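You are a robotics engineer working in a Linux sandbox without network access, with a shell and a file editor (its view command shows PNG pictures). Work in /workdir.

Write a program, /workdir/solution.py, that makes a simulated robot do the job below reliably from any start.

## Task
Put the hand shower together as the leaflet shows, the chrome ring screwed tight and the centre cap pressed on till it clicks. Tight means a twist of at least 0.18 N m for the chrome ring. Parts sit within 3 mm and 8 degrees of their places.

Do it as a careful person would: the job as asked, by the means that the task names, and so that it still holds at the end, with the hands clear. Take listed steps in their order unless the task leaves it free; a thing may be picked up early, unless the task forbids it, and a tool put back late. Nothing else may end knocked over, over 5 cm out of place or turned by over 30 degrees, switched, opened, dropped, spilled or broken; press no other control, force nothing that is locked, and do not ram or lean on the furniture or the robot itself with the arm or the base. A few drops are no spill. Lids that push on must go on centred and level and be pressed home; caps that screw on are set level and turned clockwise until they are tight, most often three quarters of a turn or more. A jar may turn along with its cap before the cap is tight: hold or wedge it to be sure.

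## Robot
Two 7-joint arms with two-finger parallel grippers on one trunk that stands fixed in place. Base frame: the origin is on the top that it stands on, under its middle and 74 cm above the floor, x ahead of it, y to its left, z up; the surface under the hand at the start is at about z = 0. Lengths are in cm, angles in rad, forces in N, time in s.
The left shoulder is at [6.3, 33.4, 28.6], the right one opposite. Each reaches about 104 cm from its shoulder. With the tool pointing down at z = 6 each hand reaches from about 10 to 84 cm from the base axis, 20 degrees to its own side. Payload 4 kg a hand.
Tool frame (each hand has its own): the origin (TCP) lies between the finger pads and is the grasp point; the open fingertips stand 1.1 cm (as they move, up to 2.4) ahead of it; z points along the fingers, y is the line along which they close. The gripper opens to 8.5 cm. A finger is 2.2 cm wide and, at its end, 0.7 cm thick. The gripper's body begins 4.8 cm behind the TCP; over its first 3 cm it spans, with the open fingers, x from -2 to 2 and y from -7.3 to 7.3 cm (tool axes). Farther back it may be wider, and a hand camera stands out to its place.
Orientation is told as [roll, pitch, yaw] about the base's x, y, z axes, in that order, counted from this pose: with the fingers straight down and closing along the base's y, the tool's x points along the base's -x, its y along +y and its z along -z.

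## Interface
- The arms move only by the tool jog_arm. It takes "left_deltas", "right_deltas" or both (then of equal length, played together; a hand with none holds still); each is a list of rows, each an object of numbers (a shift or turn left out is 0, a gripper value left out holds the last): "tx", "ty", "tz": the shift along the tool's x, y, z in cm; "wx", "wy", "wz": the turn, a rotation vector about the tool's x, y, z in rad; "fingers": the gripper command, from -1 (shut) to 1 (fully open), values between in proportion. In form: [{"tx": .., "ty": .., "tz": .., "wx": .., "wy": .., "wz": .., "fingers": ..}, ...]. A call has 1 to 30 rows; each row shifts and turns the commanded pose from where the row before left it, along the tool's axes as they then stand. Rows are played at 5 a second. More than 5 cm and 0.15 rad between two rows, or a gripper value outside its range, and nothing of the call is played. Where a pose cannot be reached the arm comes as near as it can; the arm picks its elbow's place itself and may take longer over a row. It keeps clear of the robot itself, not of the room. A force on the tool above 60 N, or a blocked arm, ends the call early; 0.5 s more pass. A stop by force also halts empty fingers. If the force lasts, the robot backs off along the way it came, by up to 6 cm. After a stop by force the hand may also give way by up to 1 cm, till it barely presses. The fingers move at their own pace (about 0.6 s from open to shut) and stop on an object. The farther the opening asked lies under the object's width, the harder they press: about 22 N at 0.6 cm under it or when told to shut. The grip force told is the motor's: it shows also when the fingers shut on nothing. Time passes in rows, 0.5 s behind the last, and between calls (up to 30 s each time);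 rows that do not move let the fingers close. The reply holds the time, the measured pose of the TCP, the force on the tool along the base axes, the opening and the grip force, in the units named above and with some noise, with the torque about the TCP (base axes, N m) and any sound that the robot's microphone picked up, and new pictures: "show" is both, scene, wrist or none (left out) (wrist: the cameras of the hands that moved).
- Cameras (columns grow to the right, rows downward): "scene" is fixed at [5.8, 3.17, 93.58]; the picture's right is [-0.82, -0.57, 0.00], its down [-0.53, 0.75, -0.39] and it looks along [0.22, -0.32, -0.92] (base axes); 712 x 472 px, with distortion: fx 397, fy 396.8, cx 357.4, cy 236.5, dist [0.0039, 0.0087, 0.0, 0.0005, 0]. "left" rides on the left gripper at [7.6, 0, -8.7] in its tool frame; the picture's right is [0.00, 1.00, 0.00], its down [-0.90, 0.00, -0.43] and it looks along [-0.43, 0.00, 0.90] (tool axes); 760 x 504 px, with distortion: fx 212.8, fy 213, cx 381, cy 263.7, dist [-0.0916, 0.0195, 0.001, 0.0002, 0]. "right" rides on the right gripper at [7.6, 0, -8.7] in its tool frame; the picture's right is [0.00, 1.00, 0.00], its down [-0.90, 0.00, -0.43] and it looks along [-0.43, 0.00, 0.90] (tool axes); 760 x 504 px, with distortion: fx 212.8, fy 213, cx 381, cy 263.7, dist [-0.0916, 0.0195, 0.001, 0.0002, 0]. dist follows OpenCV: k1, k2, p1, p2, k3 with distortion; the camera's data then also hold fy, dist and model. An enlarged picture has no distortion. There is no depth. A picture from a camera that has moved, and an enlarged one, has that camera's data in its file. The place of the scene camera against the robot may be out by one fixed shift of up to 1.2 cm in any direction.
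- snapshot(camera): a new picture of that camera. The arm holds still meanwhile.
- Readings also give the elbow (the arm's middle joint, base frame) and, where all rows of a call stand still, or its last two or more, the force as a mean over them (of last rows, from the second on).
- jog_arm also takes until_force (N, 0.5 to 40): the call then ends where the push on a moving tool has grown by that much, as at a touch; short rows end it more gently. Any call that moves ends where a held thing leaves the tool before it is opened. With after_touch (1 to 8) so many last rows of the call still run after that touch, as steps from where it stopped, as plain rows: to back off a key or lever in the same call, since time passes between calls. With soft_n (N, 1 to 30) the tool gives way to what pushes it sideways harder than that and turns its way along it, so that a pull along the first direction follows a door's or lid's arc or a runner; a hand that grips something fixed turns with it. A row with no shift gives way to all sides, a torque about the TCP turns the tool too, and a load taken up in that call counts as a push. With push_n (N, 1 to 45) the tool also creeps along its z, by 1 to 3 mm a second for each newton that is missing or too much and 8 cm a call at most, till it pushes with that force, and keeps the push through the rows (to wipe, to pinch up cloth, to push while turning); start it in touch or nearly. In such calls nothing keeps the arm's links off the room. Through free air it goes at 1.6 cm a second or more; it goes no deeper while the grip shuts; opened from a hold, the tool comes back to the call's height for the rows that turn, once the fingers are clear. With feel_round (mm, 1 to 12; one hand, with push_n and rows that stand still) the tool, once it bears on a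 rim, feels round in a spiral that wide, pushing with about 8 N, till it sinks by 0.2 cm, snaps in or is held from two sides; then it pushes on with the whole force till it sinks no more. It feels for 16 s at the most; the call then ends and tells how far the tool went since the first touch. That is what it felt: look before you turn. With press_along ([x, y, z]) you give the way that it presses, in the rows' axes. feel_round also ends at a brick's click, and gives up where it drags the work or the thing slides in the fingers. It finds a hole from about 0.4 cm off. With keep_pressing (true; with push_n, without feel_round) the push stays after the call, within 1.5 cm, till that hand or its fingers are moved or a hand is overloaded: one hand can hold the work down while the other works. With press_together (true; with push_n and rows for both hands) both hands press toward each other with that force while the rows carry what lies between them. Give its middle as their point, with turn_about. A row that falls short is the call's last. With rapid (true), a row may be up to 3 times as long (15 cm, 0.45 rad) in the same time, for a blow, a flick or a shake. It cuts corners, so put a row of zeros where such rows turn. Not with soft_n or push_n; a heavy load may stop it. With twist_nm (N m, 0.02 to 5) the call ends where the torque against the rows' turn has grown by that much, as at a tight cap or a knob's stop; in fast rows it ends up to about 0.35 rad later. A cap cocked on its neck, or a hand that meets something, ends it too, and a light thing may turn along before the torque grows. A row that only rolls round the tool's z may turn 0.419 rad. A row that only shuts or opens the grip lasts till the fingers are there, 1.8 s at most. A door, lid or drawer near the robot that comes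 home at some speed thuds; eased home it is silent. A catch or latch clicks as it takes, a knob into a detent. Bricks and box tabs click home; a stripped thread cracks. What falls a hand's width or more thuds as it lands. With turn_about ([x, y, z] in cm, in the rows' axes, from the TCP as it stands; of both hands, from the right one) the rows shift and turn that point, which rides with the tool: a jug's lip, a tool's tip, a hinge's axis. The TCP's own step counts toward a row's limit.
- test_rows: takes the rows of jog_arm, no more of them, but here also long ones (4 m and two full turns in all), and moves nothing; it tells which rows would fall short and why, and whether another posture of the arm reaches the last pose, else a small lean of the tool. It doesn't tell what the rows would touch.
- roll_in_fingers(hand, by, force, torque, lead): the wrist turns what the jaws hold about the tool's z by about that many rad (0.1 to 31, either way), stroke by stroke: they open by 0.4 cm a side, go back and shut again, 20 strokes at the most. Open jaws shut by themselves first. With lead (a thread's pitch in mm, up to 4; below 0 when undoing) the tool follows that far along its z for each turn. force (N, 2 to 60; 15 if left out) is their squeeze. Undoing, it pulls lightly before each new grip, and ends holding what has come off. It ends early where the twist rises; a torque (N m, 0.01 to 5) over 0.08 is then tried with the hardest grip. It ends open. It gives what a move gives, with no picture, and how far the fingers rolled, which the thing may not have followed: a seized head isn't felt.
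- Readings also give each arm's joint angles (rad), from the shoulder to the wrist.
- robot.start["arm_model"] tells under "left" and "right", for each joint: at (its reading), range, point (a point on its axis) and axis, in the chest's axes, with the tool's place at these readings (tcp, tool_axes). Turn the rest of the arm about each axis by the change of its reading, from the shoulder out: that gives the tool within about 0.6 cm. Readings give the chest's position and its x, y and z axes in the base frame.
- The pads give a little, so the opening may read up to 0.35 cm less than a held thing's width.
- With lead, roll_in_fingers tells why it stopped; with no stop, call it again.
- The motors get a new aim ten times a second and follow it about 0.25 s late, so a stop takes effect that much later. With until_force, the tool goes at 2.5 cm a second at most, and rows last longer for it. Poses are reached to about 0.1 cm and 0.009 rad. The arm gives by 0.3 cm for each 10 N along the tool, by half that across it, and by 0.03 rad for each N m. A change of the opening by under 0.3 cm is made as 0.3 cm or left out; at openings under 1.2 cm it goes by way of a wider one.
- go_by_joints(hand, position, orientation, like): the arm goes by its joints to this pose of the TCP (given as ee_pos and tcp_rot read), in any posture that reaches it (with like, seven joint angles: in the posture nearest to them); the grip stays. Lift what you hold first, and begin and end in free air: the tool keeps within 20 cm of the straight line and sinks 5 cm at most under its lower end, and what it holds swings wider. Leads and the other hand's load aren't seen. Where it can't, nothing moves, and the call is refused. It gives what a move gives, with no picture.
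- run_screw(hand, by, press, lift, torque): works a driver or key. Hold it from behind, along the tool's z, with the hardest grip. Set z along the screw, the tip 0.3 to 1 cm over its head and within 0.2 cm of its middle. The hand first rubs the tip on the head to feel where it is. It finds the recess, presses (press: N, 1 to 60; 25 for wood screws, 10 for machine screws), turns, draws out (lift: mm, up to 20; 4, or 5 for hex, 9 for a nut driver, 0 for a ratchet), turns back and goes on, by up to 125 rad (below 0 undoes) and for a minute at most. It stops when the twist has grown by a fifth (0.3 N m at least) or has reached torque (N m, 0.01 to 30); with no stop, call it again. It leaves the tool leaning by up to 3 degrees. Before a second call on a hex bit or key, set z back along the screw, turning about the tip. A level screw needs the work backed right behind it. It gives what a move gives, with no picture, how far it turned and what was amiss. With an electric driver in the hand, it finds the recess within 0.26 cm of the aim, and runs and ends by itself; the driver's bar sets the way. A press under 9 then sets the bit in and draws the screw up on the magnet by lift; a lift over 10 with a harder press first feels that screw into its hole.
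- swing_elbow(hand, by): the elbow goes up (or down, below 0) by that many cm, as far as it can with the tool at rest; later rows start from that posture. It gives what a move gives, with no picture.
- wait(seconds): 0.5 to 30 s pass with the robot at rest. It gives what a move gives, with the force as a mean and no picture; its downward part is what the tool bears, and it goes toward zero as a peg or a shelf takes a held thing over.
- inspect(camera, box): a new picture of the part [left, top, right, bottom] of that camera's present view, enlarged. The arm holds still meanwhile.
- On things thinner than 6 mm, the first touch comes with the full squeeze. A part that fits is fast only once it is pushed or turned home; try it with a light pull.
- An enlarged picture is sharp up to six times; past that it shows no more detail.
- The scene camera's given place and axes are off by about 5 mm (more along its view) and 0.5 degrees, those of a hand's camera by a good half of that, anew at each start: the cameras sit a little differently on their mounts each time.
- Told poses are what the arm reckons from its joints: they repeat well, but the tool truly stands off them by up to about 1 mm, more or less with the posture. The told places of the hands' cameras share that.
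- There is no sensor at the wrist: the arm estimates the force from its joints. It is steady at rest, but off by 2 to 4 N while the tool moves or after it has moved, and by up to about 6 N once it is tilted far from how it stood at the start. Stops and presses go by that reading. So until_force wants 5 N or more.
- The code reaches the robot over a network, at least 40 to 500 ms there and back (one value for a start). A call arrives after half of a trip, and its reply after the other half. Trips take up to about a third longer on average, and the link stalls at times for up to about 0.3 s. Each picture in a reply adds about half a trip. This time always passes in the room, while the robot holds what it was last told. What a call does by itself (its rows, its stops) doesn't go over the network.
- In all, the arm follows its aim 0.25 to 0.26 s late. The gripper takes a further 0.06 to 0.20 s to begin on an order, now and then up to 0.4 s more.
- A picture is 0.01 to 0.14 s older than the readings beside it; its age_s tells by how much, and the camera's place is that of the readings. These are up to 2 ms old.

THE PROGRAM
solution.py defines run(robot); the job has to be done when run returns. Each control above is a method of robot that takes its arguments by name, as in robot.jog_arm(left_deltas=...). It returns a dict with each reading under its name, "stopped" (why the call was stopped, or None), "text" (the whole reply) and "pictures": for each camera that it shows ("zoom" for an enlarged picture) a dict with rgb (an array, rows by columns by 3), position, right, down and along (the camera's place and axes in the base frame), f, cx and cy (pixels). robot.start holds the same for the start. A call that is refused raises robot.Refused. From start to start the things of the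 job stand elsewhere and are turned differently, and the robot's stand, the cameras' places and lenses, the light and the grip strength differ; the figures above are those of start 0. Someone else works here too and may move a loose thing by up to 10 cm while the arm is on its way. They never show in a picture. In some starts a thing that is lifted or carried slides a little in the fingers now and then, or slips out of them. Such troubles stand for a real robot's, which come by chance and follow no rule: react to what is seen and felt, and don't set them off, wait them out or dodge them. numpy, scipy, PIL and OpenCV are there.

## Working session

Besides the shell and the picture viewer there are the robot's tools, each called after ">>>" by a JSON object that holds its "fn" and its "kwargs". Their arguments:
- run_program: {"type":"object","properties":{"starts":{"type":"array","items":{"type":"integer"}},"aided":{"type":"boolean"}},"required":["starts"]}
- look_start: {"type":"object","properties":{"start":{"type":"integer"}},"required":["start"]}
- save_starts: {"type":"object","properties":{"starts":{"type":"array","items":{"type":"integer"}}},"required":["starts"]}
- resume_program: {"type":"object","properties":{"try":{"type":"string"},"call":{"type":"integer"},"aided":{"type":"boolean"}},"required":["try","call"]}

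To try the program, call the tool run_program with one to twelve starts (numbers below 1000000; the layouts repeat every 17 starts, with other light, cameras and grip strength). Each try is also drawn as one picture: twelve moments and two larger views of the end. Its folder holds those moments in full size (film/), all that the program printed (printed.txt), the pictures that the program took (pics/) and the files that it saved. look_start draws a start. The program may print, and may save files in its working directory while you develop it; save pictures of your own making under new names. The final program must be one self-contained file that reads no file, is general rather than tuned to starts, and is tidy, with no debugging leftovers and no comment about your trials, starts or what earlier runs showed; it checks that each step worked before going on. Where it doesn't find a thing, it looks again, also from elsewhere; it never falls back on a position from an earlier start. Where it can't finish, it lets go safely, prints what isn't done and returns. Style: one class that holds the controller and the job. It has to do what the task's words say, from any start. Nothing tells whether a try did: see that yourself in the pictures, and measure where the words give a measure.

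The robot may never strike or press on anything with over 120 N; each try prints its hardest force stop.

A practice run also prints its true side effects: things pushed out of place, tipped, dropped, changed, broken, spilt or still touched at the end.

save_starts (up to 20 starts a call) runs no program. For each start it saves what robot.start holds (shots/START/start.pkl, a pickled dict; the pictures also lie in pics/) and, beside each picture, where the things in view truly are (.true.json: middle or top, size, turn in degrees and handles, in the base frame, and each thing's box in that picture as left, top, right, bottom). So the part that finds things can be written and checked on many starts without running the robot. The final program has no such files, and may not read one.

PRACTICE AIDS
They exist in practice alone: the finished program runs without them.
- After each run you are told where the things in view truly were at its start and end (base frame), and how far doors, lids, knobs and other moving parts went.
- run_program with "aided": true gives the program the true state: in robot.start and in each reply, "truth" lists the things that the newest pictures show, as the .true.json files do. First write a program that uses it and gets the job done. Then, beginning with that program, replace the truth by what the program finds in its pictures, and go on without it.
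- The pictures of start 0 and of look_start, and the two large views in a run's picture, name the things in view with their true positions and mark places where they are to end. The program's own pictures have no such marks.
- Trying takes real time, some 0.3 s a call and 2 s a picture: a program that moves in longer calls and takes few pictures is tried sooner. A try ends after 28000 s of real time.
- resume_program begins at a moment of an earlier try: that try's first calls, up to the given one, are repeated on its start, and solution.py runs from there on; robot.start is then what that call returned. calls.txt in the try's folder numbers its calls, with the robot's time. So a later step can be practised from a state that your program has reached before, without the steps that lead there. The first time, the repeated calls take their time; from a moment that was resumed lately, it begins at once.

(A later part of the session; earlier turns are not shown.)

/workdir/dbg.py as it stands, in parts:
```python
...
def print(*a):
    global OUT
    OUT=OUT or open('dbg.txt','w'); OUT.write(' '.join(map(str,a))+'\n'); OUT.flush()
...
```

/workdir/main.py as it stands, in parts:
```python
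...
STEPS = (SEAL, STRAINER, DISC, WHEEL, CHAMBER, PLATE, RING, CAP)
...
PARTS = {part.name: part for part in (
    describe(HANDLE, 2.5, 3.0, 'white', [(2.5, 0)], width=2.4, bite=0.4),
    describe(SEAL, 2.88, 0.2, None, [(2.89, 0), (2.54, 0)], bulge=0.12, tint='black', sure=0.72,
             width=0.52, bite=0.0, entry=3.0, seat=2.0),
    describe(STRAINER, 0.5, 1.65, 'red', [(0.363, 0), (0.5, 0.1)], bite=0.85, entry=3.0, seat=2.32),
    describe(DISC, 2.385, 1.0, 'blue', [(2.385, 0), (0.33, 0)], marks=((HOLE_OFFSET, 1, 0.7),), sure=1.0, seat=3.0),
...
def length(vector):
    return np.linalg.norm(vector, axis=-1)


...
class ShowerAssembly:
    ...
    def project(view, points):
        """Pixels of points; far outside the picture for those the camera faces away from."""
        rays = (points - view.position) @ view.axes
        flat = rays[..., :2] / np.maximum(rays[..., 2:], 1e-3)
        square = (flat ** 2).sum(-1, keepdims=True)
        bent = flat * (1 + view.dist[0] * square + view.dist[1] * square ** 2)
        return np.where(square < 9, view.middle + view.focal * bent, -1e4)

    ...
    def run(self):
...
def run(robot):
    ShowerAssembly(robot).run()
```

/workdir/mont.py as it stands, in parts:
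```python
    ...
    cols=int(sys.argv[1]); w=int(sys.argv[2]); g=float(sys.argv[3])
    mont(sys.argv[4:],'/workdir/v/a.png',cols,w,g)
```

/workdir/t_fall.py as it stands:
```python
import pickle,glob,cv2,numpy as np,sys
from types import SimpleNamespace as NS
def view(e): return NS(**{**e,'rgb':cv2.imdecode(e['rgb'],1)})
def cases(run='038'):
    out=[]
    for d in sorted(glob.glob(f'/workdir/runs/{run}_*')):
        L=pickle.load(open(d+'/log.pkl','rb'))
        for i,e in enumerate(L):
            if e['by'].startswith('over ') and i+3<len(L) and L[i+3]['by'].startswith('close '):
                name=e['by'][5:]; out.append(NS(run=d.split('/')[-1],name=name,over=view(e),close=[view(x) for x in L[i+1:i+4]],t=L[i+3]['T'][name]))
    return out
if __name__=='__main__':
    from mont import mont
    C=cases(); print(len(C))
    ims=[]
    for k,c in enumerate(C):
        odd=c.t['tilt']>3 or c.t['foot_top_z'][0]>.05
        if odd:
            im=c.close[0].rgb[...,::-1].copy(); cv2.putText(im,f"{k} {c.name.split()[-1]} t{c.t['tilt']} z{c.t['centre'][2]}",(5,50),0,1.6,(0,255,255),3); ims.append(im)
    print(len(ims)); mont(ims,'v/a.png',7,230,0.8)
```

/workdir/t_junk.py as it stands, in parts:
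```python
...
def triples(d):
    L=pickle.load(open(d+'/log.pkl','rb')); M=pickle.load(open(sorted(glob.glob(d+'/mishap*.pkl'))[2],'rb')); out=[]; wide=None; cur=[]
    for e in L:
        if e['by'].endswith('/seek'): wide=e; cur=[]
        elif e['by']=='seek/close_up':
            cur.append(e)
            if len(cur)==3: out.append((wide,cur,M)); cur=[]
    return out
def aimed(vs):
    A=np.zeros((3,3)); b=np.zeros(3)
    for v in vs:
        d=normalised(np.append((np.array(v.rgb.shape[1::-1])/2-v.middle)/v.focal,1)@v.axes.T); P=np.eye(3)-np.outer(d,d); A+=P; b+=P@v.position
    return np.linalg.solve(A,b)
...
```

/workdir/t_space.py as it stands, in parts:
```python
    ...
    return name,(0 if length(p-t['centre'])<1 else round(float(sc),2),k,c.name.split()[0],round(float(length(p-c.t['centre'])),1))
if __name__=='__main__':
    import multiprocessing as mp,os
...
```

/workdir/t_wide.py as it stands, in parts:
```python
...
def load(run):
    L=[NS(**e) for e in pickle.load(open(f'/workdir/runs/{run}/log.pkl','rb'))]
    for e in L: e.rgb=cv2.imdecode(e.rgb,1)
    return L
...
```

>>> {"fn": "run_program", "kwargs": {"starts": [58,59,60,61,62,63], "aided": true}}

```text
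start 58: the program ran to its end; ended at 4687 s after 2100 calls; force stops 0; side effects: shower bezel on the floor; picture: runs/042_start58/film.png
truly, at the start (base frame, cm): shower handle middle [67.2, 2.1, 3.4], turned 31.0 degrees; seal ring middle [29.5, 10.4, 1.3], turned 1.0 degrees; inlet strainer middle [18.8, 15.0, 0.8], turned 133.0 degrees; diverter disc middle [50.3, -4.6, 0.5], turned 96.0 degrees; pulse wheel middle [50.5, 5.2, 0.5], turned -111.0 degrees; spray chamber middle [89.3, 3.1, 0.7], turned -155.0 degrees; nozzle plate middle [37.0, 12.2, 1.4], turned 0.0 degrees; chrome ring middle [47.9, 14.7, 1.8], turned 18.0 degrees; centre cap middle [84.3, -13.6, 0.6], turned 126.0 degrees; leaflet middle [59.9, 30.5, 13.3], turned 1.0 degrees
truly, at the end (base frame, cm): shower handle middle [43.8, -18.5, 3.4], turned -60.0 degrees; seal ring middle [39.8, -11.6, 2.2], turned -105.0 degrees; inlet strainer middle [39.1, -10.4, 3.1], turned -121.0 degrees; diverter disc middle [39.8, -11.6, 3.5], turned -60.0 degrees; pulse wheel middle [39.8, -11.6, 4.5], turned 164.0 degrees; spray chamber middle [39.8, -11.6, 4.7], turned -60.0 degrees; nozzle plate middle [39.8, -11.6, 5.6], turned -60.0 degrees; chrome ring middle [-85.3, -39.5, -71.1], turned 98.0 degrees; centre cap middle [84.3, -13.6, 0.6], turned 126.0 degrees; leaflet middle [59.5, 31.9, 13.3], turned -1.0 degrees
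Giving up: too many mishaps in one step. Not done: chrome ring, centre cap.

start 59: the program ran to its end; ended at 7273 s after 2887 calls; force stops 0; side effects: none; picture: runs/042_start59/film.png
truly, at the start (base frame, cm): shower handle middle [16.5, -17.7, 3.4], turned -126.0 degrees; seal ring middle [17.7, 19.1, 1.3], turned -45.0 degrees; inlet strainer middle [28.7, -17.0, 0.8], turned 32.0 degrees; diverter disc middle [27.8, 27.8, 0.5], turned 41.0 degrees; pulse wheel middle [38.4, -0.2, 0.5], turned 129.0 degrees; spray chamber middle [46.4, -21.8, 0.7], turned -72.0 degrees; nozzle plate middle [22.7, 12.8, 1.4], turned -46.0 degrees; chrome ring middle [39.2, -12.1, 1.8], turned 127.0 degrees; centre cap middle [28.7, -31.1, 0.6], turned 149.0 degrees; leaflet middle [56.1, 8.1, 13.3], turned -45.0 degrees
truly, at the end (base frame, cm): shower handle middle [20.8, -4.0, 3.4], turned 159.0 degrees; seal ring middle [28.3, -6.9, 2.2], turned 44.0 degrees; inlet strainer middle [29.5, -7.4, 3.1], turned 82.0 degrees; diverter disc middle [28.3, -7.0, 3.5], turned 158.0 degrees; pulse wheel middle [28.3, -6.9, 4.5], turned -93.0 degrees; spray chamber middle [28.3, -6.9, 4.7], turned -19.0 degrees; nozzle plate middle [28.3, -6.9, 5.5], turned -25.0 degrees; chrome ring middle [28.3, -6.9, 4.2], turned 121.0 degrees; centre cap middle [16.0, 10.4, 0.8], turned -40.0 degrees; leaflet middle [56.1, 8.1, 13.3], turned -45.0 degrees
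Giving up: too many mishaps in one step. Not done: centre cap.

start 60: the program ran to its end; ended at 1450 s after 899 calls; force stops 0; side effects: none; picture: runs/042_start60/film.png
truly, at the start (base frame, cm): shower handle middle [24.7, -8.4, 3.4], turned -34.0 degrees; seal ring middle [14.1, 22.6, 1.3], turned -45.0 degrees; inlet strainer middle [36.1, -16.9, 0.8], turned 101.0 degrees; diverter disc middle [30.9, 11.7, 0.5], turned 79.0 degrees; pulse wheel middle [11.9, 13.3, 0.5], turned 86.0 degrees; spray chamber middle [44.5, -4.1, 0.7], turned -74.0 degrees; nozzle plate middle [20.1, 17.2, 1.4], turned -36.0 degrees; chrome ring middle [35.5, 1.0, 1.8], turned -46.0 degrees; centre cap middle [43.6, -21.8, 0.6], turned 145.0 degrees; leaflet middle [49.7, 20.1, 13.3], turned -50.0 degrees
truly, at the end (base frame, cm): shower handle middle [24.8, -7.8, 3.4], turned -34.0 degrees; seal ring middle [18.2, -3.2, 2.2], turned -177.0 degrees; inlet strainer middle [17.1, -2.5, 3.1], turned -137.0 degrees; diverter disc middle [18.2, -3.2, 3.5], turned -34.0 degrees; spray chamber middle [18.2, -3.2, 4.7], turned -36.0 degrees; nozzle plate middle [18.2, -3.3, 5.5], turned -34.0 degrees; chrome ring middle [18.2, -3.2, 4.2], turned -82.0 degrees; centre cap middle [18.2, -3.2, 6.5], turned 96.0 degrees; leaflet middle [49.7, 20.1, 13.3], turned -50.0 degrees

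start 61: the program ran to its end; ended at 4161 s after 1931 calls; force stops 0; side effects: none; picture: runs/042_start61/film.png
truly, at the start (base frame, cm): shower handle middle [27.8, -27.2, 3.4], turned 158.0 degrees; seal ring middle [17.7, 19.0, 1.3], turned -47.0 degrees; diverter disc middle [19.6, 2.7, 0.5], turned 115.0 degrees; pulse wheel middle [44.1, -2.0, 0.5], turned -90.0 degrees; spray chamber middle [31.8, -6.7, 0.7], turned 10.0 degrees; nozzle plate middle [23.3, 13.4, 1.4], turned -45.0 degrees; chrome ring middle [55.8, -16.7, 1.8], turned 27.0 degrees; centre cap middle [50.7, -31.1, 0.6], turned 29.0 degrees; leaflet middle [56.0, 15.5, 13.3], turned -47.0 degrees
truly, at the end (base frame, cm): 
Giving up: too many mishaps in one step. Not done: chrome ring, centre cap.

start 62: the program ran to its end; ended at 1580 s after 915 calls; force stops 0; side effects: none; picture: runs/042_start62/film.png
truly, at the start (base frame, cm): shower handle middle [31.2, -25.2, 3.4], turned 6.0 degrees; seal ring middle [36.7, 10.5, 1.3], turned -92.0 degrees; inlet strainer middle [18.4, -5.3, 0.8], turned 170.0 degrees; diverter disc middle [19.7, 13.9, 0.5], turned 23.0 degrees; pulse wheel middle [12.1, -7.0, 0.5], turned -104.0 degrees; spray chamber middle [14.9, -15.2, 0.7], turned -154.0 degrees; nozzle plate middle [36.0, 3.0, 1.4], turned -90.0 degrees; chrome ring middle [30.3, -49.7, 1.8], turned -150.0 degrees; centre cap middle [23.5, -32.9, 0.6], turned -22.0 degrees; leaflet middle [56.1, -15.8, 13.3], turned -88.0 degrees
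truly, at the end (base frame, cm): shower handle middle [32.8, -28.0, 3.4], turned -87.0 degrees; seal ring middle [32.4, -20.0, 2.2], turned -176.0 degrees; diverter disc middle [32.4, -20.0, 3.5], turned -93.0 degrees; nozzle plate middle [32.4, -20.0, 5.5], turned -88.0 degrees; chrome ring middle [32.4, -20.0, 4.2], turned 25.0 degrees; centre cap middle [32.4, -20.0, 6.5], turned -162.0 degrees; leaflet middle [56.1, -15.8, 13.3], turned -88.0 degrees

start 63: the program ran to its end; ended at 1095 s after 539 calls; force stops 0; side effects: none; picture: runs/042_start63/film.png
truly, at the start (base frame, cm): shower handle middle [37.5, 4.0, 3.4], turned -40.0 degrees; seal ring middle [80.7, -10.9, 1.3], turned 180.0 degrees; inlet strainer middle [72.8, -16.9, 0.8], turned -24.0 degrees; diverter disc middle [75.4, 14.6, 0.5], turned 22.0 degrees; pulse wheel middle [53.6, 14.2, 0.5], turned 20.0 degrees; spray chamber middle [54.7, -3.5, 0.7], turned 165.0 degrees; nozzle plate middle [73.0, -11.0, 1.4], turned 180.0 degrees; chrome ring middle [51.0, -11.6, 1.8], turned 70.0 degrees; centre cap middle [30.3, -11.8, 0.6], turned -174.0 degrees; leaflet middle [62.3, -30.9, 13.3], turned 178.0 degrees
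truly, at the end (base frame, cm): shower handle middle [30.6, 8.5, 3.4], turned -40.0 degrees; seal ring middle [44.1, 12.2, 0.2], turned -118.0 degrees; inlet strainer middle [72.8, -16.9, 0.8], turned -24.0 degrees; diverter disc middle [75.4, 14.6, 0.5], turned 22.0 degrees; pulse wheel middle [53.6, 14.2, 0.5], turned 20.0 degrees; spray chamber middle [54.7, -3.5, 0.7], turned 165.0 degrees; nozzle plate middle [73.0, -11.0, 1.4], turned 180.0 degrees; chrome ring middle [51.0, -11.6, 1.8], turned 70.0 degrees; centre cap middle [30.3, -11.8, 0.6], turned -174.0 degrees
Giving up: too many mishaps in one step. Not done: seal ring, inlet strainer, diverter disc, pulse wheel, spra
```

```bash
cd /workdir; cat > rep2.py <<'EOF'
import sys,re
L=open(f'/workdir/runs/{sys.argv[1]}/dbg.txt').read().split('\n'); n=0; lim=int(sys.argv[2]) if len(sys.argv)>2 else 60
frm=sys.argv[3] if len(sys.argv)>3 else ''
on=not frm; last=None
for l in L:
    on=on or frm in l
    if on and re.search('RESCUE|RECOVERED|DROP |PRINT|SLIP|TEXT|blocked|TURNS',l) and 'DROPPED' not in l:
        l=re.sub(r'\s+',' ',l); l=re.sub(r' < (fit|insist|bring|recover):.*','',l); l=re.sub(r' t\d+\]',']',l); l=re.sub(r'TURNS after (\w+).*z ',r'OK \1 z ',l)
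        if l!=last: print(l[:170]); n+=1
        last=l
        if n>=lim: break
EOF
for k in 63 60 62; do echo "== $k"; python3 rep2.py 042_start$k 40; done
```

```text
== 63
[80] DROP seal ring head
[123] RECOVERED seal ring [35.08 10.2 0.2 0. ] true [35.0, 10.2, 0.2] tilt 0 foot 0.0
[138] TEXT [31.23 4.74 29.32 1.57 0. ] [ 0.56 0.11 -0.12 1.73 0.01 1.3 -2.31] ['left hand out of reach, approached as far as the arm can: row 5 (row 5: the arm would meet
PRINT Mishap: the left hand did not get where it was sent (it fell short). glide:233 < cross:409 < travel:398 < overlook:797 < find:812 < find_handle:819 < locate_head:11
[180] RECOVERED seal ring [44.22 11.99 0.2 0. ] true [44.2, 12.0, 0.2] tilt 0 foot 0.0
[194] TEXT [31.23 4.74 29.32 1.57 0. ] [ 0.5 0.12 -0.23 1.77 0.03 1.25 -2.36] ['left hand out of reach, approached as far as the arm can: row 7 (row 7: the arm would meet
PRINT Mishap: the left hand did not get where it was sent (it fell short). glide:233 < cross:409 < travel:398 < overlook:797 < find:812 < find_handle:819 < locate_head:11
[227] RECOVERED seal ring [44.08 12.06 0.2 0. ] true [44.0, 12.1, 0.2] tilt 0 foot 0.0
PRINT Mishap: the fingers missed the seal ring. grasp:1081 < take:1104 < pick_up:1110
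[260] RECOVERED seal ring [44.26 12.13 0.2 0. ] true [44.2, 12.2, 0.2] tilt 0 foot 0.0
[274] TEXT [31.23 4.74 29.32 1.57 0. ] [ 0.43 0.12 -0.33 1.73 0.04 1.29 -2.38] ['left hand out of reach, approached as far as the arm can: row 8 (row 8: the arm would mee
PRINT Mishap: the left hand did not get where it was sent (it fell short). glide:233 < cross:409 < travel:398 < overlook:797 < find:812 < find_handle:819 < locate_head:11
[310] RECOVERED seal ring [44.13 12.04 0.2 0. ] true [44.1, 12.1, 0.2] tilt 0 foot 0.0
[326] TEXT [31.23 4.74 29.32 1.57 0. ] [ 0.39 0.18 -0.38 1.69 0.07 1.29 -2.39] ['left hand out of reach, approached as far as the arm can: row 6 (row 6: the arm would mee
PRINT Mishap: the left hand did not get where it was sent (it fell short). glide:233 < cross:409 < travel:398 < overlook:797 < find:812 < find_handle:819 < locate_head:11
[363] RECOVERED seal ring [40.08 20.07 0.2 0. ] true [40.0, 20.1, 0.2] tilt 0 foot 0.0
[379] TEXT [29.08 12.5 29.45 -1.05 0. ] [ 0.87 0.44 -0.19 1.34 0.08 1.36 -2.14] ['right hand out of reach, approached as far as the arm can: row 4 (row 4: the arm would m
PRINT Mishap: the right hand did not get where it was sent (it fell short). glide:233 < cross:409 < travel:398 < overlook:797 < find:812 < find_handle:819 < locate_head:1
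[418] RECOVERED seal ring [43.98 12.1 0.2 0. ] true [43.9, 12.1, 0.2] tilt 0 foot 0.0
[434] TEXT [29.14 5.28 29.32 1.05 0. ] [ 0.54 0.17 -0.21 1.72 0.04 1.26 -1.72] ['left hand out of reach, approached as far as the arm can: row 3 (row 3: the arm would mee
PRINT Mishap: the left hand did not get where it was sent (it fell short). glide:233 < cross:409 < travel:398 < overlook:797 < find:812 < find_handle:819 < locate_head:11
[465] RECOVERED seal ring [43.98 11.92 0.2 0. ] true [44.0, 11.9, 0.2] tilt 0 foot 0.0
[480] TEXT [31.23 4.74 29.32 1.57 0. ] [ 0.57 0.15 -0.17 1.75 0.03 1.25 -2.35] ['left hand out of reach, approached as far as the arm can: row 4 (row 4: the arm would mee
PRINT Mishap: the left hand did not get where it was sent (it fell short). glide:233 < cross:409 < travel:398 < overlook:797 < find:812 < find_handle:819 < locate_head:11
[513] RECOVERED seal ring [44.21 12.05 0.2 0. ] true [44.2, 12.1, 0.2] tilt 0 foot 0.0
[527] TEXT [29.14 5.28 29.32 1.05 0. ] [ 0.5 0.11 -0.25 1.72 0.03 1.31 -1.89] ['left hand out of reach, approached as far as the arm can: row 6 (row 6: the arm would meet
PRINT Mishap: the left hand did not get where it was sent (it fell short). glide:233 < cross:409 < travel:398 < overlook:797 < find:812 < find_handle:819 < locate_head:11
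PRINT Giving up: too many mishaps in one step. Not done: seal ring, inlet strainer, diverter disc, pulse wheel, spray chamber, nozzle plate, chrome ring, centre cap. insi
== 60
[78] DROP seal ring free
[125] RECOVERED seal ring [17.88 7.21 0.2 0. ] true [17.9, 7.2, 0.2] tilt 0 foot 0.0
[153] OK seal z 2.2 tilt 0
[153] DROP inlet strainer head
[196] RESCUE inlet strainer [14.1 -5.48 0.46] tilt 90 true [14.1, -5.5, 0.5] tilt 90 foot -0.1 cost 12 right [2.51 3.65 0. ] w 1.0 end 1.40 [52. -8.]
[231] RESCUE inlet strainer [ 53.28 -10.26 0.54] tilt 91 true [53.3, -10.3, 0.5] tilt 90 foot -0.1 cost 2 right [ 2.74 2.09 -0.3 ] w 1.0 end 1.28 [52. -8.]
[258] RESCUE inlet strainer [49.82 -4.1 0.44] tilt 85 true [49.7, -4.0, 0.5] tilt 90 foot -0.1 cost 11 left [ 2.75 -1.12 -0.45] w 1.0 end 1.04 [ 52. -12.]
[285] RECOVERED inlet strainer [ 53.82 -10.94 1.65 0. ] true [53.8, -11.0, 0.8] tilt 180 foot 0.0
[315] OK inlet z 3.1 tilt 180
[315] DROP diverter disc shaft
[355] RECOVERED diverter disc [34.4 -6.95 1. 1.78] true [34.4, -7.0, 0.5] tilt 180 foot 0.0
[379] OK diverter z 3.5 tilt 180
[379] DROP pulse wheel free
[415] RESCUE pulse wheel [20.46 11.35 0.63] tilt 17 true [20.6, 11.3, 0.7] tilt 9 foot -0.1 cost 11 right [2.76 2.48 0.3 ] w 2.9 end 0.00 [24. 8.]
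[438] RESCUE pulse wheel [23.97 7.36 0.48] tilt 13 true [24.0, 7.4, 0.5] tilt 0 foot 0.0 cost 1 right [ 2.58 1.56 -0.15] w 2.9 end 0.07 [24. 8.]
[460] RECOVERED pulse wheel [24.32 8.47 0.9 -0.3 ] true [24.3, 8.5, 0.5] tilt 0 foot 0.0
[487] OK pulse z 4.5 tilt 0
[487] DROP spray chamber head
[498] SLIP spray chamber [42.49 -3.47 13.11 0.2 0.06] since grip 2.7 s
PRINT Mishap: the spray chamber slipped out of the fingers. check_load:1125 < follow:214 < glide:222 < cross:409 < travel:398
[516] RESCUE spray chamber [39.61 -5.9 0.7 ] tilt 179 true [39.6, -5.9, 0.7] tilt 180 foot 0.0 cost 2 right [ 2.61 -0.1 -0.6 ] w 4.8 end 1.40 [48. -8.]
[550] RECOVERED spray chamber [48.35 -8.49 1.3 0.05] true [48.4, -8.5, 0.7] tilt 0 foot 0.0
[577] OK spray z 4.7 tilt 0
[577] DROP nozzle plate head
[591] SLIP nozzle plate [19.48 0.58 11.73 2.6 0.03] since grip 4.1 s
PRINT Mishap: the nozzle plate slipped out of the fingers. check_load:1125 < follow:214 < glide:222 < cross:409 < travel:398
[611] RECOVERED nozzle plate [18.45 2.27 0.45 0.38] true [18.5, 2.3, 0.3] tilt 0 foot 0.0
[637] OK nozzle z 5.6 tilt 0
[637] DROP chrome ring rack
[647] SLIP chrome ring [35.54 1.03 6.02 0.79 0. ] since grip 1.3 s
PRINT Mishap: the chrome ring slipped out of the fingers. check_load:1125 < follow:214 < glide:222 < move:236 < lift:267 < pick_up:1117
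[666] RECOVERED chrome ring [35.9 0.96 3.7 0. ] true [35.9, 0.9, 1.8] tilt 0 foot 0.0
[696] OK chrome z 4.6 tilt 0
[763] DROP centre cap head
[798] RESCUE centre cap [16.52 -9.7 0.63] tilt 178 true [16.4, -9.7, 0.6] tilt 180 foot 0.0 cost 11 right [ 2.79 -0.67 -0.6 ] w 1.6 end 1.40 [36. 0.]
[829] RESCUE centre cap [20.16 10.48 0.71] tilt 85 true [20.2, 10.5, 0.8] tilt 86 foot -0.1 cost 3 right [ 2.9 0.94 -0.3 ] w 1.6 end 1.19 [32. 8.]
[861] RECOVERED centre cap [30.19 8.89 1.2 0. ] true [30.2, 8.9, 0.6] tilt 0 foot 0.0
[897] OK centre z 6.5 tilt 0
== 62
[107] DROP seal ring head
[152] RESCUE seal ring [ 29.3 -19.25 2.05] tilt 40 true [29.3, -19.1, 2.0] tilt 40 foot -0.7 cost 16 left [ 5.62 -1.34 0.3 ] w 0.5 end 0.30 [ 40. -12.]
[172] RECOVERED seal ring [ 38.53 -13.37 0.2 0. ] true [38.5, -13.3, 0.2] tilt 0 foot 0.0
[202] OK seal z 2.2 tilt 0
[202] DROP inlet strainer free
[234] RECOVERED inlet strainer [15.63 -7.58 1.65 0. ] true [15.6, -7.5, 0.8] tilt 0 foot 0.0
[259] OK inlet z 3.1 tilt 0
[259] DROP diverter disc shaft
[308] RECOVERED diverter disc [ 38.58 -27.01 1. 1.19] true [38.5, -26.9, 0.5] tilt 180 foot 0.0
[338] OK diverter z 3.5 tilt 180
[338] DROP pulse wheel rack
[374] RESCUE pulse wheel [36.53 11.2 1.13] tilt 25 true [36.5, 11.2, 1.2] tilt 17 foot 0.2 cost 9 left [ 3.26 -1.57 -0.3 ] w 2.9 end 0.14 [36. -8.]
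[399] RECOVERED pulse wheel [36.53 -8.79 0.9 0.24] true [36.5, -8.7, 0.5] tilt 0 foot 0.0
[426] OK pulse z 4.5 tilt 0
[426] DROP spray chamber head
[456] RESCUE spray chamber [ 39.83 -14.08 0.7 ] tilt 179 true [34.6, -18.0, 8.8] tilt 11 foot 7.7 (old) cost 17 right [ 2.6 1.25 -0.6 ] w 4.8 end 1.40 [ 40. -12.]
[485] RECOVERED spray chamber [ 38.29 -11.06 1.3 0.94] true [38.3, -11.0, 0.7] tilt 0 foot 0.0
[510] OK spray z 4.7 tilt 0
[510] DROP nozzle plate head
[543] RECOVERED nozzle plate [ 27.39 -23.38 0.45 -0.05] true [27.4, -23.3, 0.3] tilt 0 foot 0.0
[572] OK nozzle z 5.6 tilt 0
[572] DROP chrome ring free
[611] RECOVERED chrome ring [18.88 3.16 3.7 0. ] true [18.9, 3.2, 1.8] tilt 0 foot 0.0
[640] OK chrome z 4.6 tilt 0
[705] DROP centre cap head
[741] RESCUE centre cap [ 33.57 -20.88 6.44] tilt 176 true [33.5, -20.8, 6.4] tilt 180 foot 5.8 cost 21 right [ 8.61 0.12 -0.6 ] w 1.6 end 1.40 [ 36. -12.]
[772] RESCUE centre cap [ 35.37 -10.47 0.7 ] tilt 178 true [35.3, -10.4, 0.6] tilt 180 foot 0.0 cost 7 right [ 2.87 1.86 -0.6 ] w 1.6 end 1.40 [ 36. -12.]
[828] RESCUE centre cap [ 37.06 -17.89 0.65] tilt 98 true [37.0, -17.8, 0.8] tilt 86 foot -0.4 cost 3 left [ 2.77 0.61 -0.15] w 1.4 end -0.15 [36. -8.]
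[850] RESCUE centre cap [36.03 -7.99 0.7 ] tilt 84 true [36.0, -7.9, 0.8] tilt 86 foot -0.4 cost 2 left [ 2.87 -2.62 -0.6 ] w 1.6 end 0.86 [ 36. -12.]
[877] RECOVERED centre cap [ 35.38 -13.87 1.2 0. ] true [35.3, -13.8, 0.6] tilt 0 foot 0.0
[913] OK centre z 6.5 tilt 0
```

```bash
cd /workdir && for k in 58 59 61; do echo "== $k"; python3 rep2.py 042_start$k 70 | sed 's/grasp:.*//; s/check_load:.*//; s/seek:.*//' | cut -c1-150; done
```

```text
== 58
[105] DROP seal ring head
[147] RESCUE seal ring [ 41.28 -11.81 2.48] tilt 47 true [41.3, -11.9, 2.4] tilt 47 foot -0.1 cost 17 left [ 5.71 -0.64 -0.15] w 0.5 end -0.15 [32. -4
[168] RECOVERED seal ring [32.7 -1.26 0.2 0. ] true [32.8, -1.3, 0.2] tilt 0 foot 0.0
[198] OK seal z 2.2 tilt 0
[198] DROP inlet strainer free
[237] RESCUE inlet strainer [26.46 4.04 0.61] tilt 86 true [26.5, 4.2, 0.5] tilt 90 foot -0.2 cost 6 right [ 2.78 -1.22 -0.6 ] w 1.0 end 0.90 [40. 0.]
[262] RESCUE inlet strainer [40.56 -0.52 0.56] tilt 96 true [40.6, -0.5, 0.5] tilt 90 foot -0.1 cost 3 right [ 2.73 1.91 -0.6 ] w 1.0 end 1.07 [40. 0.
[294] RESCUE inlet strainer [41.56 -3.53 0.51] tilt 92 true [41.7, -3.5, 0.5] tilt 90 foot 0.0 cost 2 right [ 2.7 1.87 -0.6 ] w 1.0 end 1.01 [40. 0.]
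[322] RESCUE inlet strainer [43.02 -2.92 0.58] tilt 99 true [43.2, -2.9, 0.5] tilt 90 foot -0.1 cost 3 left [ 2.8 -0.45 -0.45] w 1.0 end 1.27 [24. -4.
[353] RESCUE inlet strainer [20.67 -3.66 0.55] tilt 88 true [20.8, -3.7, 0.5] tilt 90 foot -0.1 cost 1 left [ 2.72 -0.23 -0.6 ] w 1.0 end 0.93 [36. 0.
PRINT Mishap: the inlet strainer does not come to lie flat. recover:1175
[397] RESCUE inlet strainer [35.14 -0.27 0.61] tilt 95 true [35.2, -0.3, 0.5] tilt 90 foot 0.0 cost 3 left [ 2.81 -2.83 -0.3 ] w 1.0 end 1.35 [20. -4.
[425] RESCUE inlet strainer [17.31 -3.2 0.48] tilt 103 true [17.4, -3.2, 0.5] tilt 90 foot -0.1 cost 2 left [ 2.7 -1.01 -0.6 ] w 1.0 end 1.20 [24. -4.
[451] RESCUE inlet strainer [18.92 -4.16 0.57] tilt 85 true [19.0, -4.2, 0.5] tilt 90 foot 0.0 cost 2 left [ 2.79 0.03 -0.45] w 1.0 end 1.03 [28. -4.]
[478] RESCUE inlet strainer [27.04 -4.13 0.51] tilt 100 true [27.1, -4.2, 0.5] tilt 90 foot -0.1 cost 2 left [ 2.75 -3.3 -0.45] w 1.0 end 1.29 [24. -4
[506] RECOVERED inlet strainer [19.89 -4.1 1.65 0. ] true [20.0, -4.1, 0.8] tilt 180 foot 0.0
[529] OK inlet z 3.1 tilt 180
[529] DROP diverter disc free
[562] RECOVERED diverter disc [ 54.21 -11.32 1. -0.82] true [54.3, -11.4, 0.5] tilt 0 foot 0.0
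[593] OK diverter z 3.5 tilt 0
[593] DROP pulse wheel rack
[637] RESCUE pulse wheel [32.54 3.93 1.62] tilt 85 true [32.5, 4.0, 1.4] tilt 90 foot -0.5 cost 4 left [ 3.73 -1.99 -0.6 ] w 2.9 end 0.89 [36. 0.]
[664] RECOVERED pulse wheel [34.44 -1.06 0.9 0.05] true [34.5, -1.1, 0.5] tilt 0 foot 0.0
[691] OK pulse z 4.5 tilt 0
[691] DROP spray chamber head
[724] RESCUE spray chamber [ 26.36 -14.57 0.64] tilt 180 true [36.1, -13.2, 9.8] tilt 21 foot 8.0 (old) cost 2 right [ 2.55 -1.11 -0.6 ] w 4.8 end 1.4
[760] RECOVERED spray chamber [48.99 -0.86 1.3 -1.57] true [49.1, -0.9, 0.7] tilt 0 foot 0.0
[786] OK spray z 4.7 tilt 0
[786] DROP nozzle plate shaft
[820] RECOVERED nozzle plate [ 47.21 -17.02 0.45 0.03] true [47.3, -17.0, 0.3] tilt 0 foot 0.0
[845] OK nozzle z 5.6 tilt 0
[845] DROP chrome ring head
PRINT Mishap: not found: chrome ring. 
[1166] RESCUE chrome ring [75.37 21.4 4.54] tilt 115 true [-85.3, -39.5, -71.1] tilt 90 foot -74.2 cost 19 left [ 6.14 -1.55 -0.15] w 5.8 end 1.40 [24
PRINT Mishap: the fingers missed the chrome ring. 
[1212] RESCUE chrome ring [43.88 22.67 2.61] tilt 98 true [-85.3, -39.5, -71.1] tilt 90 foot -74.2 cost 69 right [4.3 1.59 0.75] w 5.8 end 1.40 [52. 8
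PRINT Mishap: the fingers missed the chrome ring. 
PRINT Mishap: not found: chrome ring. 
[1658] RESCUE chrome ring [43.49 23.43 2.66] tilt 97 true [-85.3, -39.5, -71.1] tilt 90 foot -74.2 cost 162 right [4.34 1.57 0.75] w 5.8 end 1.40 [52.
PRINT Mishap: the fingers missed the chrome ring. 
[1759] RESCUE chrome ring [77.68 22.65 2.9 ] tilt 112 true [-85.3, -39.5, -71.1] tilt 90 foot -74.2 cost 50 left [ 4.32 -1.32 0.15] w 6.5 end 1.40 [24
PRINT Mishap: the fingers missed the chrome ring. 
PRINT Mishap: not found: chrome ring. 
PRINT Giving up: too many mishaps in one step. Not done: chrome ring, centre cap. insist:1405 < run:1414
== 59
[90] TEXT [19.24 -4.86 27.71 -0.16 0. ] [ 3.06 -0.44 1.57 1.95 0.47 1.22 -1.29] ['left hand out of reach, approached as far as the arm can: row 10 (ro
PRINT Mishap: the left hand did not get where it was sent (it fell short). glide:233 < cross:409 < travel:398 < overlook:797 < find:812 < find_handle:
[116] DROP seal ring free
[168] RECOVERED seal ring [20.88 6.85 0.2 0. ] true [20.8, 6.9, 0.2] tilt 0 foot 0.0
[201] OK seal z 2.2 tilt 0
[201] DROP inlet strainer head
[240] RESCUE inlet strainer [ 30.64 -29.93 0.56] tilt 96 true [30.6, -30.0, 0.5] tilt 90 foot -0.2 cost 28 right [ 2.77 -1.52 -0.45] w 1.0 end 1.23 [ 
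[271] RESCUE inlet strainer [48.18 -8.38 0.46] tilt 94 true [48.1, -8.3, 0.5] tilt 90 foot 0.0 cost 2 right [ 2.75 2.64 -0.45] w 1.0 end 1.19 [48. -8.
[306] RESCUE inlet strainer [46.26 -4.08 0.57] tilt 95 true [46.2, -3.9, 0.5] tilt 90 foot -0.1 cost 2 right [ 2.77 1.91 -0.3 ] w 1.0 end 1.36 [ 52. -
[335] RESCUE inlet strainer [51.5 -8.81 0.63] tilt 81 true [51.5, -8.6, 0.5] tilt 90 foot 0.0 cost 2 right [ 2.84 -1.93 -0.45] w 1.0 end 0.96 [ 52. -1
[365] RESCUE inlet strainer [ 51.75 -11.26 0.54] tilt 84 true [51.6, -11.1, 0.5] tilt 90 foot -0.1 cost 1 right [ 2.71 -1.02 -0.6 ] w 1.0 end 0.86 [ 5
PRINT Mishap: the inlet strainer does not come to lie flat. recover:1175
[399] RECOVERED inlet strainer [ 50.97 -10.13 1.65 0. ] true [50.9, -10.0, 0.8] tilt 0 foot 0.0
[425] OK inlet z 3.1 tilt 0
[425] DROP diverter disc shaft
[461] RECOVERED diverter disc [21.54 2.91 1. 0.53] true [21.4, 3.0, 0.5] tilt 180 foot 0.0
[486] OK diverter z 3.5 tilt 180
[486] DROP pulse wheel free
[521] RESCUE pulse wheel [29.2 2.65 0.33] tilt 10 true [29.1, 2.8, 0.5] tilt 0 foot 0.0 cost 1 right [ 2.44 -1.55 0. ] w 2.9 end -0.18 [32. 0.]
[554] RECOVERED pulse wheel [31.86 -0.29 0.9 0.12] true [31.7, -0.2, 0.5] tilt 0 foot 0.0
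[587] OK pulse z 4.5 tilt 0
[587] DROP spray chamber head
[620] RESCUE spray chamber [39.22 -5.31 0.66] tilt 1 true [39.1, -5.3, 0.7] tilt 180 foot 0.0 cost 1 right [ 2.32 -1.74 0. ] w 4.8 end 0.01 [36. 0.]
[648] RESCUE spray chamber [36.11 0.06 0.68] tilt 1 true [36.0, 0.1, 0.7] tilt 180 foot 0.0 cost 1 right [2.34 2.14 0. ] w 4.8 end -0.02 [36. 0.]
[671] RESCUE spray chamber [36.1 0.06 0.67] tilt 0 true [36.0, 0.1, 0.7] tilt 180 foot 0.0 cost 0 right [2.33 0.95 0. ] w 4.8 end 0.00 [36. 0.]
[693] RESCUE spray chamber [36.08 0.01 0.69] tilt 179 true [36.0, 0.1, 0.7] tilt 180 foot 0.0 cost 2 right [ 2.59 1.87 -0.6 ] w 4.8 end 1.40 [ 52. -12
[720] RECOVERED spray chamber [ 52.92 -13.17 1.3 -0.87] true [52.9, -13.1, 0.7] tilt 0 foot 0.0
[746] OK spray z 4.7 tilt 0
[746] DROP nozzle plate head
[781] RESCUE nozzle plate [40.79 -2.25 0.28] tilt 180 true [40.7, -2.2, 0.3] tilt 179 foot 0.0 (old) cost 2 right [ 2.44 2.1 -0.6 ] w 4.7 end 1.40 [ 5
[808] RECOVERED nozzle plate [ 52.37 -13.06 0.45 -1.06] true [52.3, -13.0, 0.3] tilt 0 foot 0.0
[835] OK nozzle z 5.6 tilt 0
[835] DROP chrome ring head
PRINT Mishap: the chrome ring is no longer where it was seen. sight:1074 < take:1093 < pick_up:1110
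[922] RECOVERED chrome ring [ 32.63 -18.47 3.7 0. ] true [32.6, -18.4, 1.8] tilt 0 foot 0.0
[957] OK chrome z 4.6 tilt 0
[1051] DROP centre cap rack
PRINT Mishap: not found: centre cap. 
PRINT Giving up: too many mishaps in one step. Not done: centre cap. insist:1405 < run:1414
== 61
[81] DROP seal ring free
[102] SLIP seal ring [27.81 20.74 9.06 1.26 0.51] since grip 20.8 s
PRINT Mishap: the seal ring slipped out of the fingers. 
[135] RECOVERED seal ring [24.88 23.17 0.2 0. ] true [24.8, 23.2, 0.2] tilt 0 foot 0.0
[146] SLIP seal ring [34.4 14.54 13.04 1.3 0. ] since grip 3.2 s
PRINT Mishap: the seal ring slipped out of the fingers. 
[172] RECOVERED seal ring [29.89 20.04 0.2 0. ] true [29.8, 20.0, 0.2] tilt 0 foot 0.0
[209] OK seal z 2.2 tilt 0
[209] DROP inlet strainer free
[247] RESCUE inlet strainer [27.34 9.2 0.5 ] tilt 91 true [27.3, 9.2, 0.5] tilt 90 foot -0.1 cost 6 right [ 2.7 -0.51 -0.6 ] w 1.0 end 0.99 [32. 8.]
[275] RESCUE inlet strainer [28.38 9.79 0.54] tilt 94 true [28.4, 9.8, 0.5] tilt 90 foot -0.1 cost 4 right [ 2.71 -0.3 -0.6 ] w 1.0 end 1.05 [32. 8.]
[303] RESCUE inlet strainer [28.93 9.63 0.52] tilt 89 true [28.9, 9.6, 0.5] tilt 90 foot -0.2 cost 3 right [ 2.75 -0.36 -0.45] w 1.0 end 1.10 [32. 8.]
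[333] RESCUE inlet strainer [30.96 8.36 0.5 ] tilt 91 true [30.9, 8.4, 0.5] tilt 90 foot -0.2 cost 1 right [ 2.75 2.4 -0.45] w 1.0 end 1.13 [32. 8.]
[358] RESCUE inlet strainer [28.49 9.67 0.51] tilt 92 true [28.4, 9.6, 0.5] tilt 90 foot -0.1 cost 5 right [ 2.75 -0.32 -0.45] w 1.0 end 1.15 [32. 8.]
PRINT Mishap: the inlet strainer does not come to lie flat. recover:1175
[393] RECOVERED inlet strainer [29.52 9.66 1.65 0. ] true [29.5, 9.6, 0.8] tilt 0 foot 0.0
[419] OK inlet z 3.1 tilt 0
[419] DROP diverter disc rack
[454] RESCUE diverter disc [24.94 12.16 2.13] tilt 1 true [24.9, 12.1, 2.1] tilt 0 foot 1.6 cost 4 right [3.79 2.56 0. ] w 4.8 end 0.00 [32. 4.]
[479] RECOVERED diverter disc [32. 3.98 1. -3.03] true [31.9, 4.0, 0.5] tilt 0 foot 0.0
[512] OK diverter z 3.5 tilt 0
[512] DROP pulse wheel head
[548] RECOVERED pulse wheel [ 44.15 -26.31 0.9 0.05] true [44.1, -26.3, 0.5] tilt 0 foot 0.0
[577] OK pulse z 4.5 tilt 0
[577] DROP spray chamber head
[611] RESCUE spray chamber [ 36.96 -20.57 0.63] tilt 179 true [36.9, -20.6, 0.7] tilt 180 foot 0.0 cost 4 right [ 2.54 2.38 -0.6 ] w 4.8 end 1.40 [40.
[637] RECOVERED spray chamber [41.01 0.04 1.3 0.35] true [41.0, 0.0, 0.7] tilt 0 foot 0.0
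[665] OK spray z 4.7 tilt 0
[665] DROP nozzle plate shaft
[710] RESCUE nozzle plate [ 26.29 -20.9 0.29] tilt 179 true [26.2, -20.9, 0.3] tilt 180 foot 0.0 cost 6 right [ 2.44 1.07 -0.6 ] w 4.7 end 1.40 [40. 0
[719] SLIP nozzle plate [ 34.56 -10.55 6.92 1.89 0.6 ] since grip 3.6 s
PRINT Mishap: the nozzle plate slipped out of the fingers. 
[742] RESCUE nozzle plate [32.99 -6.16 0.34] tilt 179 true [32.9, -6.2, 0.3] tilt 180 foot 0.0 cost 2 right [ 2.45 1.97 -0.6 ] w 4.7 end 1.40 [36. 4.]
[772] RECOVERED nozzle plate [36.37 3.31 0.45 0.99] true [36.3, 3.3, 0.3] tilt 0 foot 0.0
[803] OK nozzle z 5.6 tilt 0
[803] DROP chrome ring head
[908] RESCUE chrome ring [39.19 22.12 2.63] tilt 89 true [45.0, -37.4, 1.9] tilt 180 foot 0.0 (old) cost 84 right [4.17 0.5 0.75] w 6.5 end 1.40 [36. 
PRINT Mishap: the fingers missed the chrome ring. 
[1037] RESCUE chrome ring [48.64 40.83 3.27] tilt 57 true [45.0, -37.4, 1.9] tilt 180 foot 0.0 (old) cost 495 left [ 5.02 -2.37 -0.45] w 5.8 end -0.60
PRINT Mishap: there is no room to take the chrome ring. rescue:1144
[1183] RESCUE chrome ring [50.07 39.61 2.99] tilt 57 true [45.0, -37.4, 1.9] tilt 180 foot 0.0 (old) cost 804 left [ 4.6 -2.36 -0.15] w 5.8 end -0.60 
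PRINT Mishap: there is no room to take the chrome ring. rescue:1144
[1315] RESCUE chrome ring [48.54 40.92 3.27] tilt 58 true [45.0, -37.4, 1.9] tilt 180 foot 0.0 (old) cost 492 left [ 5.01 -2.36 -0.45] w 5.8 end -0.60
PRINT Mishap: there is no room to take the chrome ring. rescue:1144
[1436] RESCUE chrome ring [49.94 39.36 3.35] tilt 57 true [45.0, -37.4, 1.9] tilt 180 foot 0.0 (old) cost 700 left [ 4.89 -2.61 -0.3 ] w 6.4 end -0.60
PRINT Mishap: there is no room to take the chrome ring. rescue:1144
[1467] RESCUE chrome ring [66.05 -2.56 3.14] tilt 106 true [45.0, -37.4, 1.9] tilt 180 foot 0.0 (old) cost 35 right [4.62 1.78 0.75] w 6.8 end -0.60 [
PRINT Mishap: the fingers missed the chrome ring. 
[1650] RESCUE chrome ring [47.81 41.84 3.07] tilt 57 true [45.0, -37.4, 1.9] tilt 180 foot 0.0 (old) cost 527 left [ 4.81 -2.37 -0.45] w 5.8 end -0.60
PRINT Mishap: there is no room to take the chrome ring. rescue:1144
[1768] RESCUE chrome ring [49.91 39.75 2.96] tilt 57 true [45.0, -37.4, 1.9] tilt 180 foot 0.0 (old) cost 757 left [ 4.5 -2.61 -0.3 ] w 6.4 end -0.60 
PRINT Mishap: there is no room to take the chrome ring. rescue:1144
PRINT Mishap: not found: chrome ring. 
PRINT Giving up: too many mishaps in one step. Not done: chrome ring, centre cap. insist:1405 < run:1414
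```

```bash
cd /workdir && cat > t_pics.py <<'EOF'
import pickle,glob,sys,cv2,numpy as np
from t_space import *
from t_fall import view
from types import SimpleNamespace as NS
def triples(run,name):
    out=[]
    for d in sorted(glob.glob(f'/workdir/runs/{run}')):
        L=pickle.load(open(d+'/log.pkl','rb')); cur=[]; wide=None
        for e in L:
            if e['by'].endswith('/seek'): wide=e; cur=[]
            elif e['by']=='seek/close_up':
                cur.append(e)
                if len(cur)==3:
                    t=cur[-1]['T'].get(name); vs=[view(x) for x in cur]
                    from t_junk import aimed
                    if t and t['at']==e['n'] and length((aimed(vs)-t['centre'])[:2])<3: out.append(NS(run=d.split('/')[-1],n=e['n'],over=view(wide),close=vs,t=t,name=name))
                    cur=[]
    return out
def crop(v,c,r,size=200):
    p=ShowerAssembly.project(v,np.array(c,float)); k=size/(2*r*v.focal[0]/length(v.position-c))
    return cv2.warpAffine(v.rgb[...,::-1],np.array([[k,0,size/2-k*p[0]],[0,k,size/2-k*p[1]]]),(size,size),flags=cv2.INTER_CUBIC)
def sheet(T,r,cols=3,size=200,g=.8):
    rows=[]
    for k,c in enumerate(T):
        im=np.hstack([crop(v,c.t['centre'],r,size) for v in c.close]); im=(255*(im/255.)**g).astype(np.uint8)
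        cv2.putText(im,f"{k} {c.run[-2:]} t{c.t['tilt']}",(3,14),0,.5,(0,255,255),1); rows.append(im)
    while len(rows)%cols: rows.append(rows[0]*0)
    cv2.imwrite('/workdir/v/a.png',np.vstack([np.hstack(rows[i:i+cols]) for i in range(0,len(rows),cols)]))
if __name__=='__main__':
    name=[n for n in STEPS if n.startswith(sys.argv[2])][0]
    T=triples(sys.argv[1],name); print(len(T),[c.t['tilt'] for c in T])
    T=sorted(T,key=lambda c:-abs(c.t['tilt']-90))[:int(sys.argv[3])]
    sheet(T,PARTS[name].radius+.9)
EOF
python3 t_pics.py '042*' inlet 15
```

```text
62 [90, 90, 90, 90, 90, 90, 90, 90, 90, 180, 180, 180, 180, 180, 180, 180, 180, 180, 180, 180, 180, 180, 180, 180, 180, 180, 180, 180, 180, 180, 180, 180, 180, 90, 90, 90, 90, 90, 0, 0, 0, 0, 0, 0, 0, 0, 0, 0, 0, 0, 0, 90, 90, 90, 180, 90, 90, 90, 90, 90, 0, 0]
```

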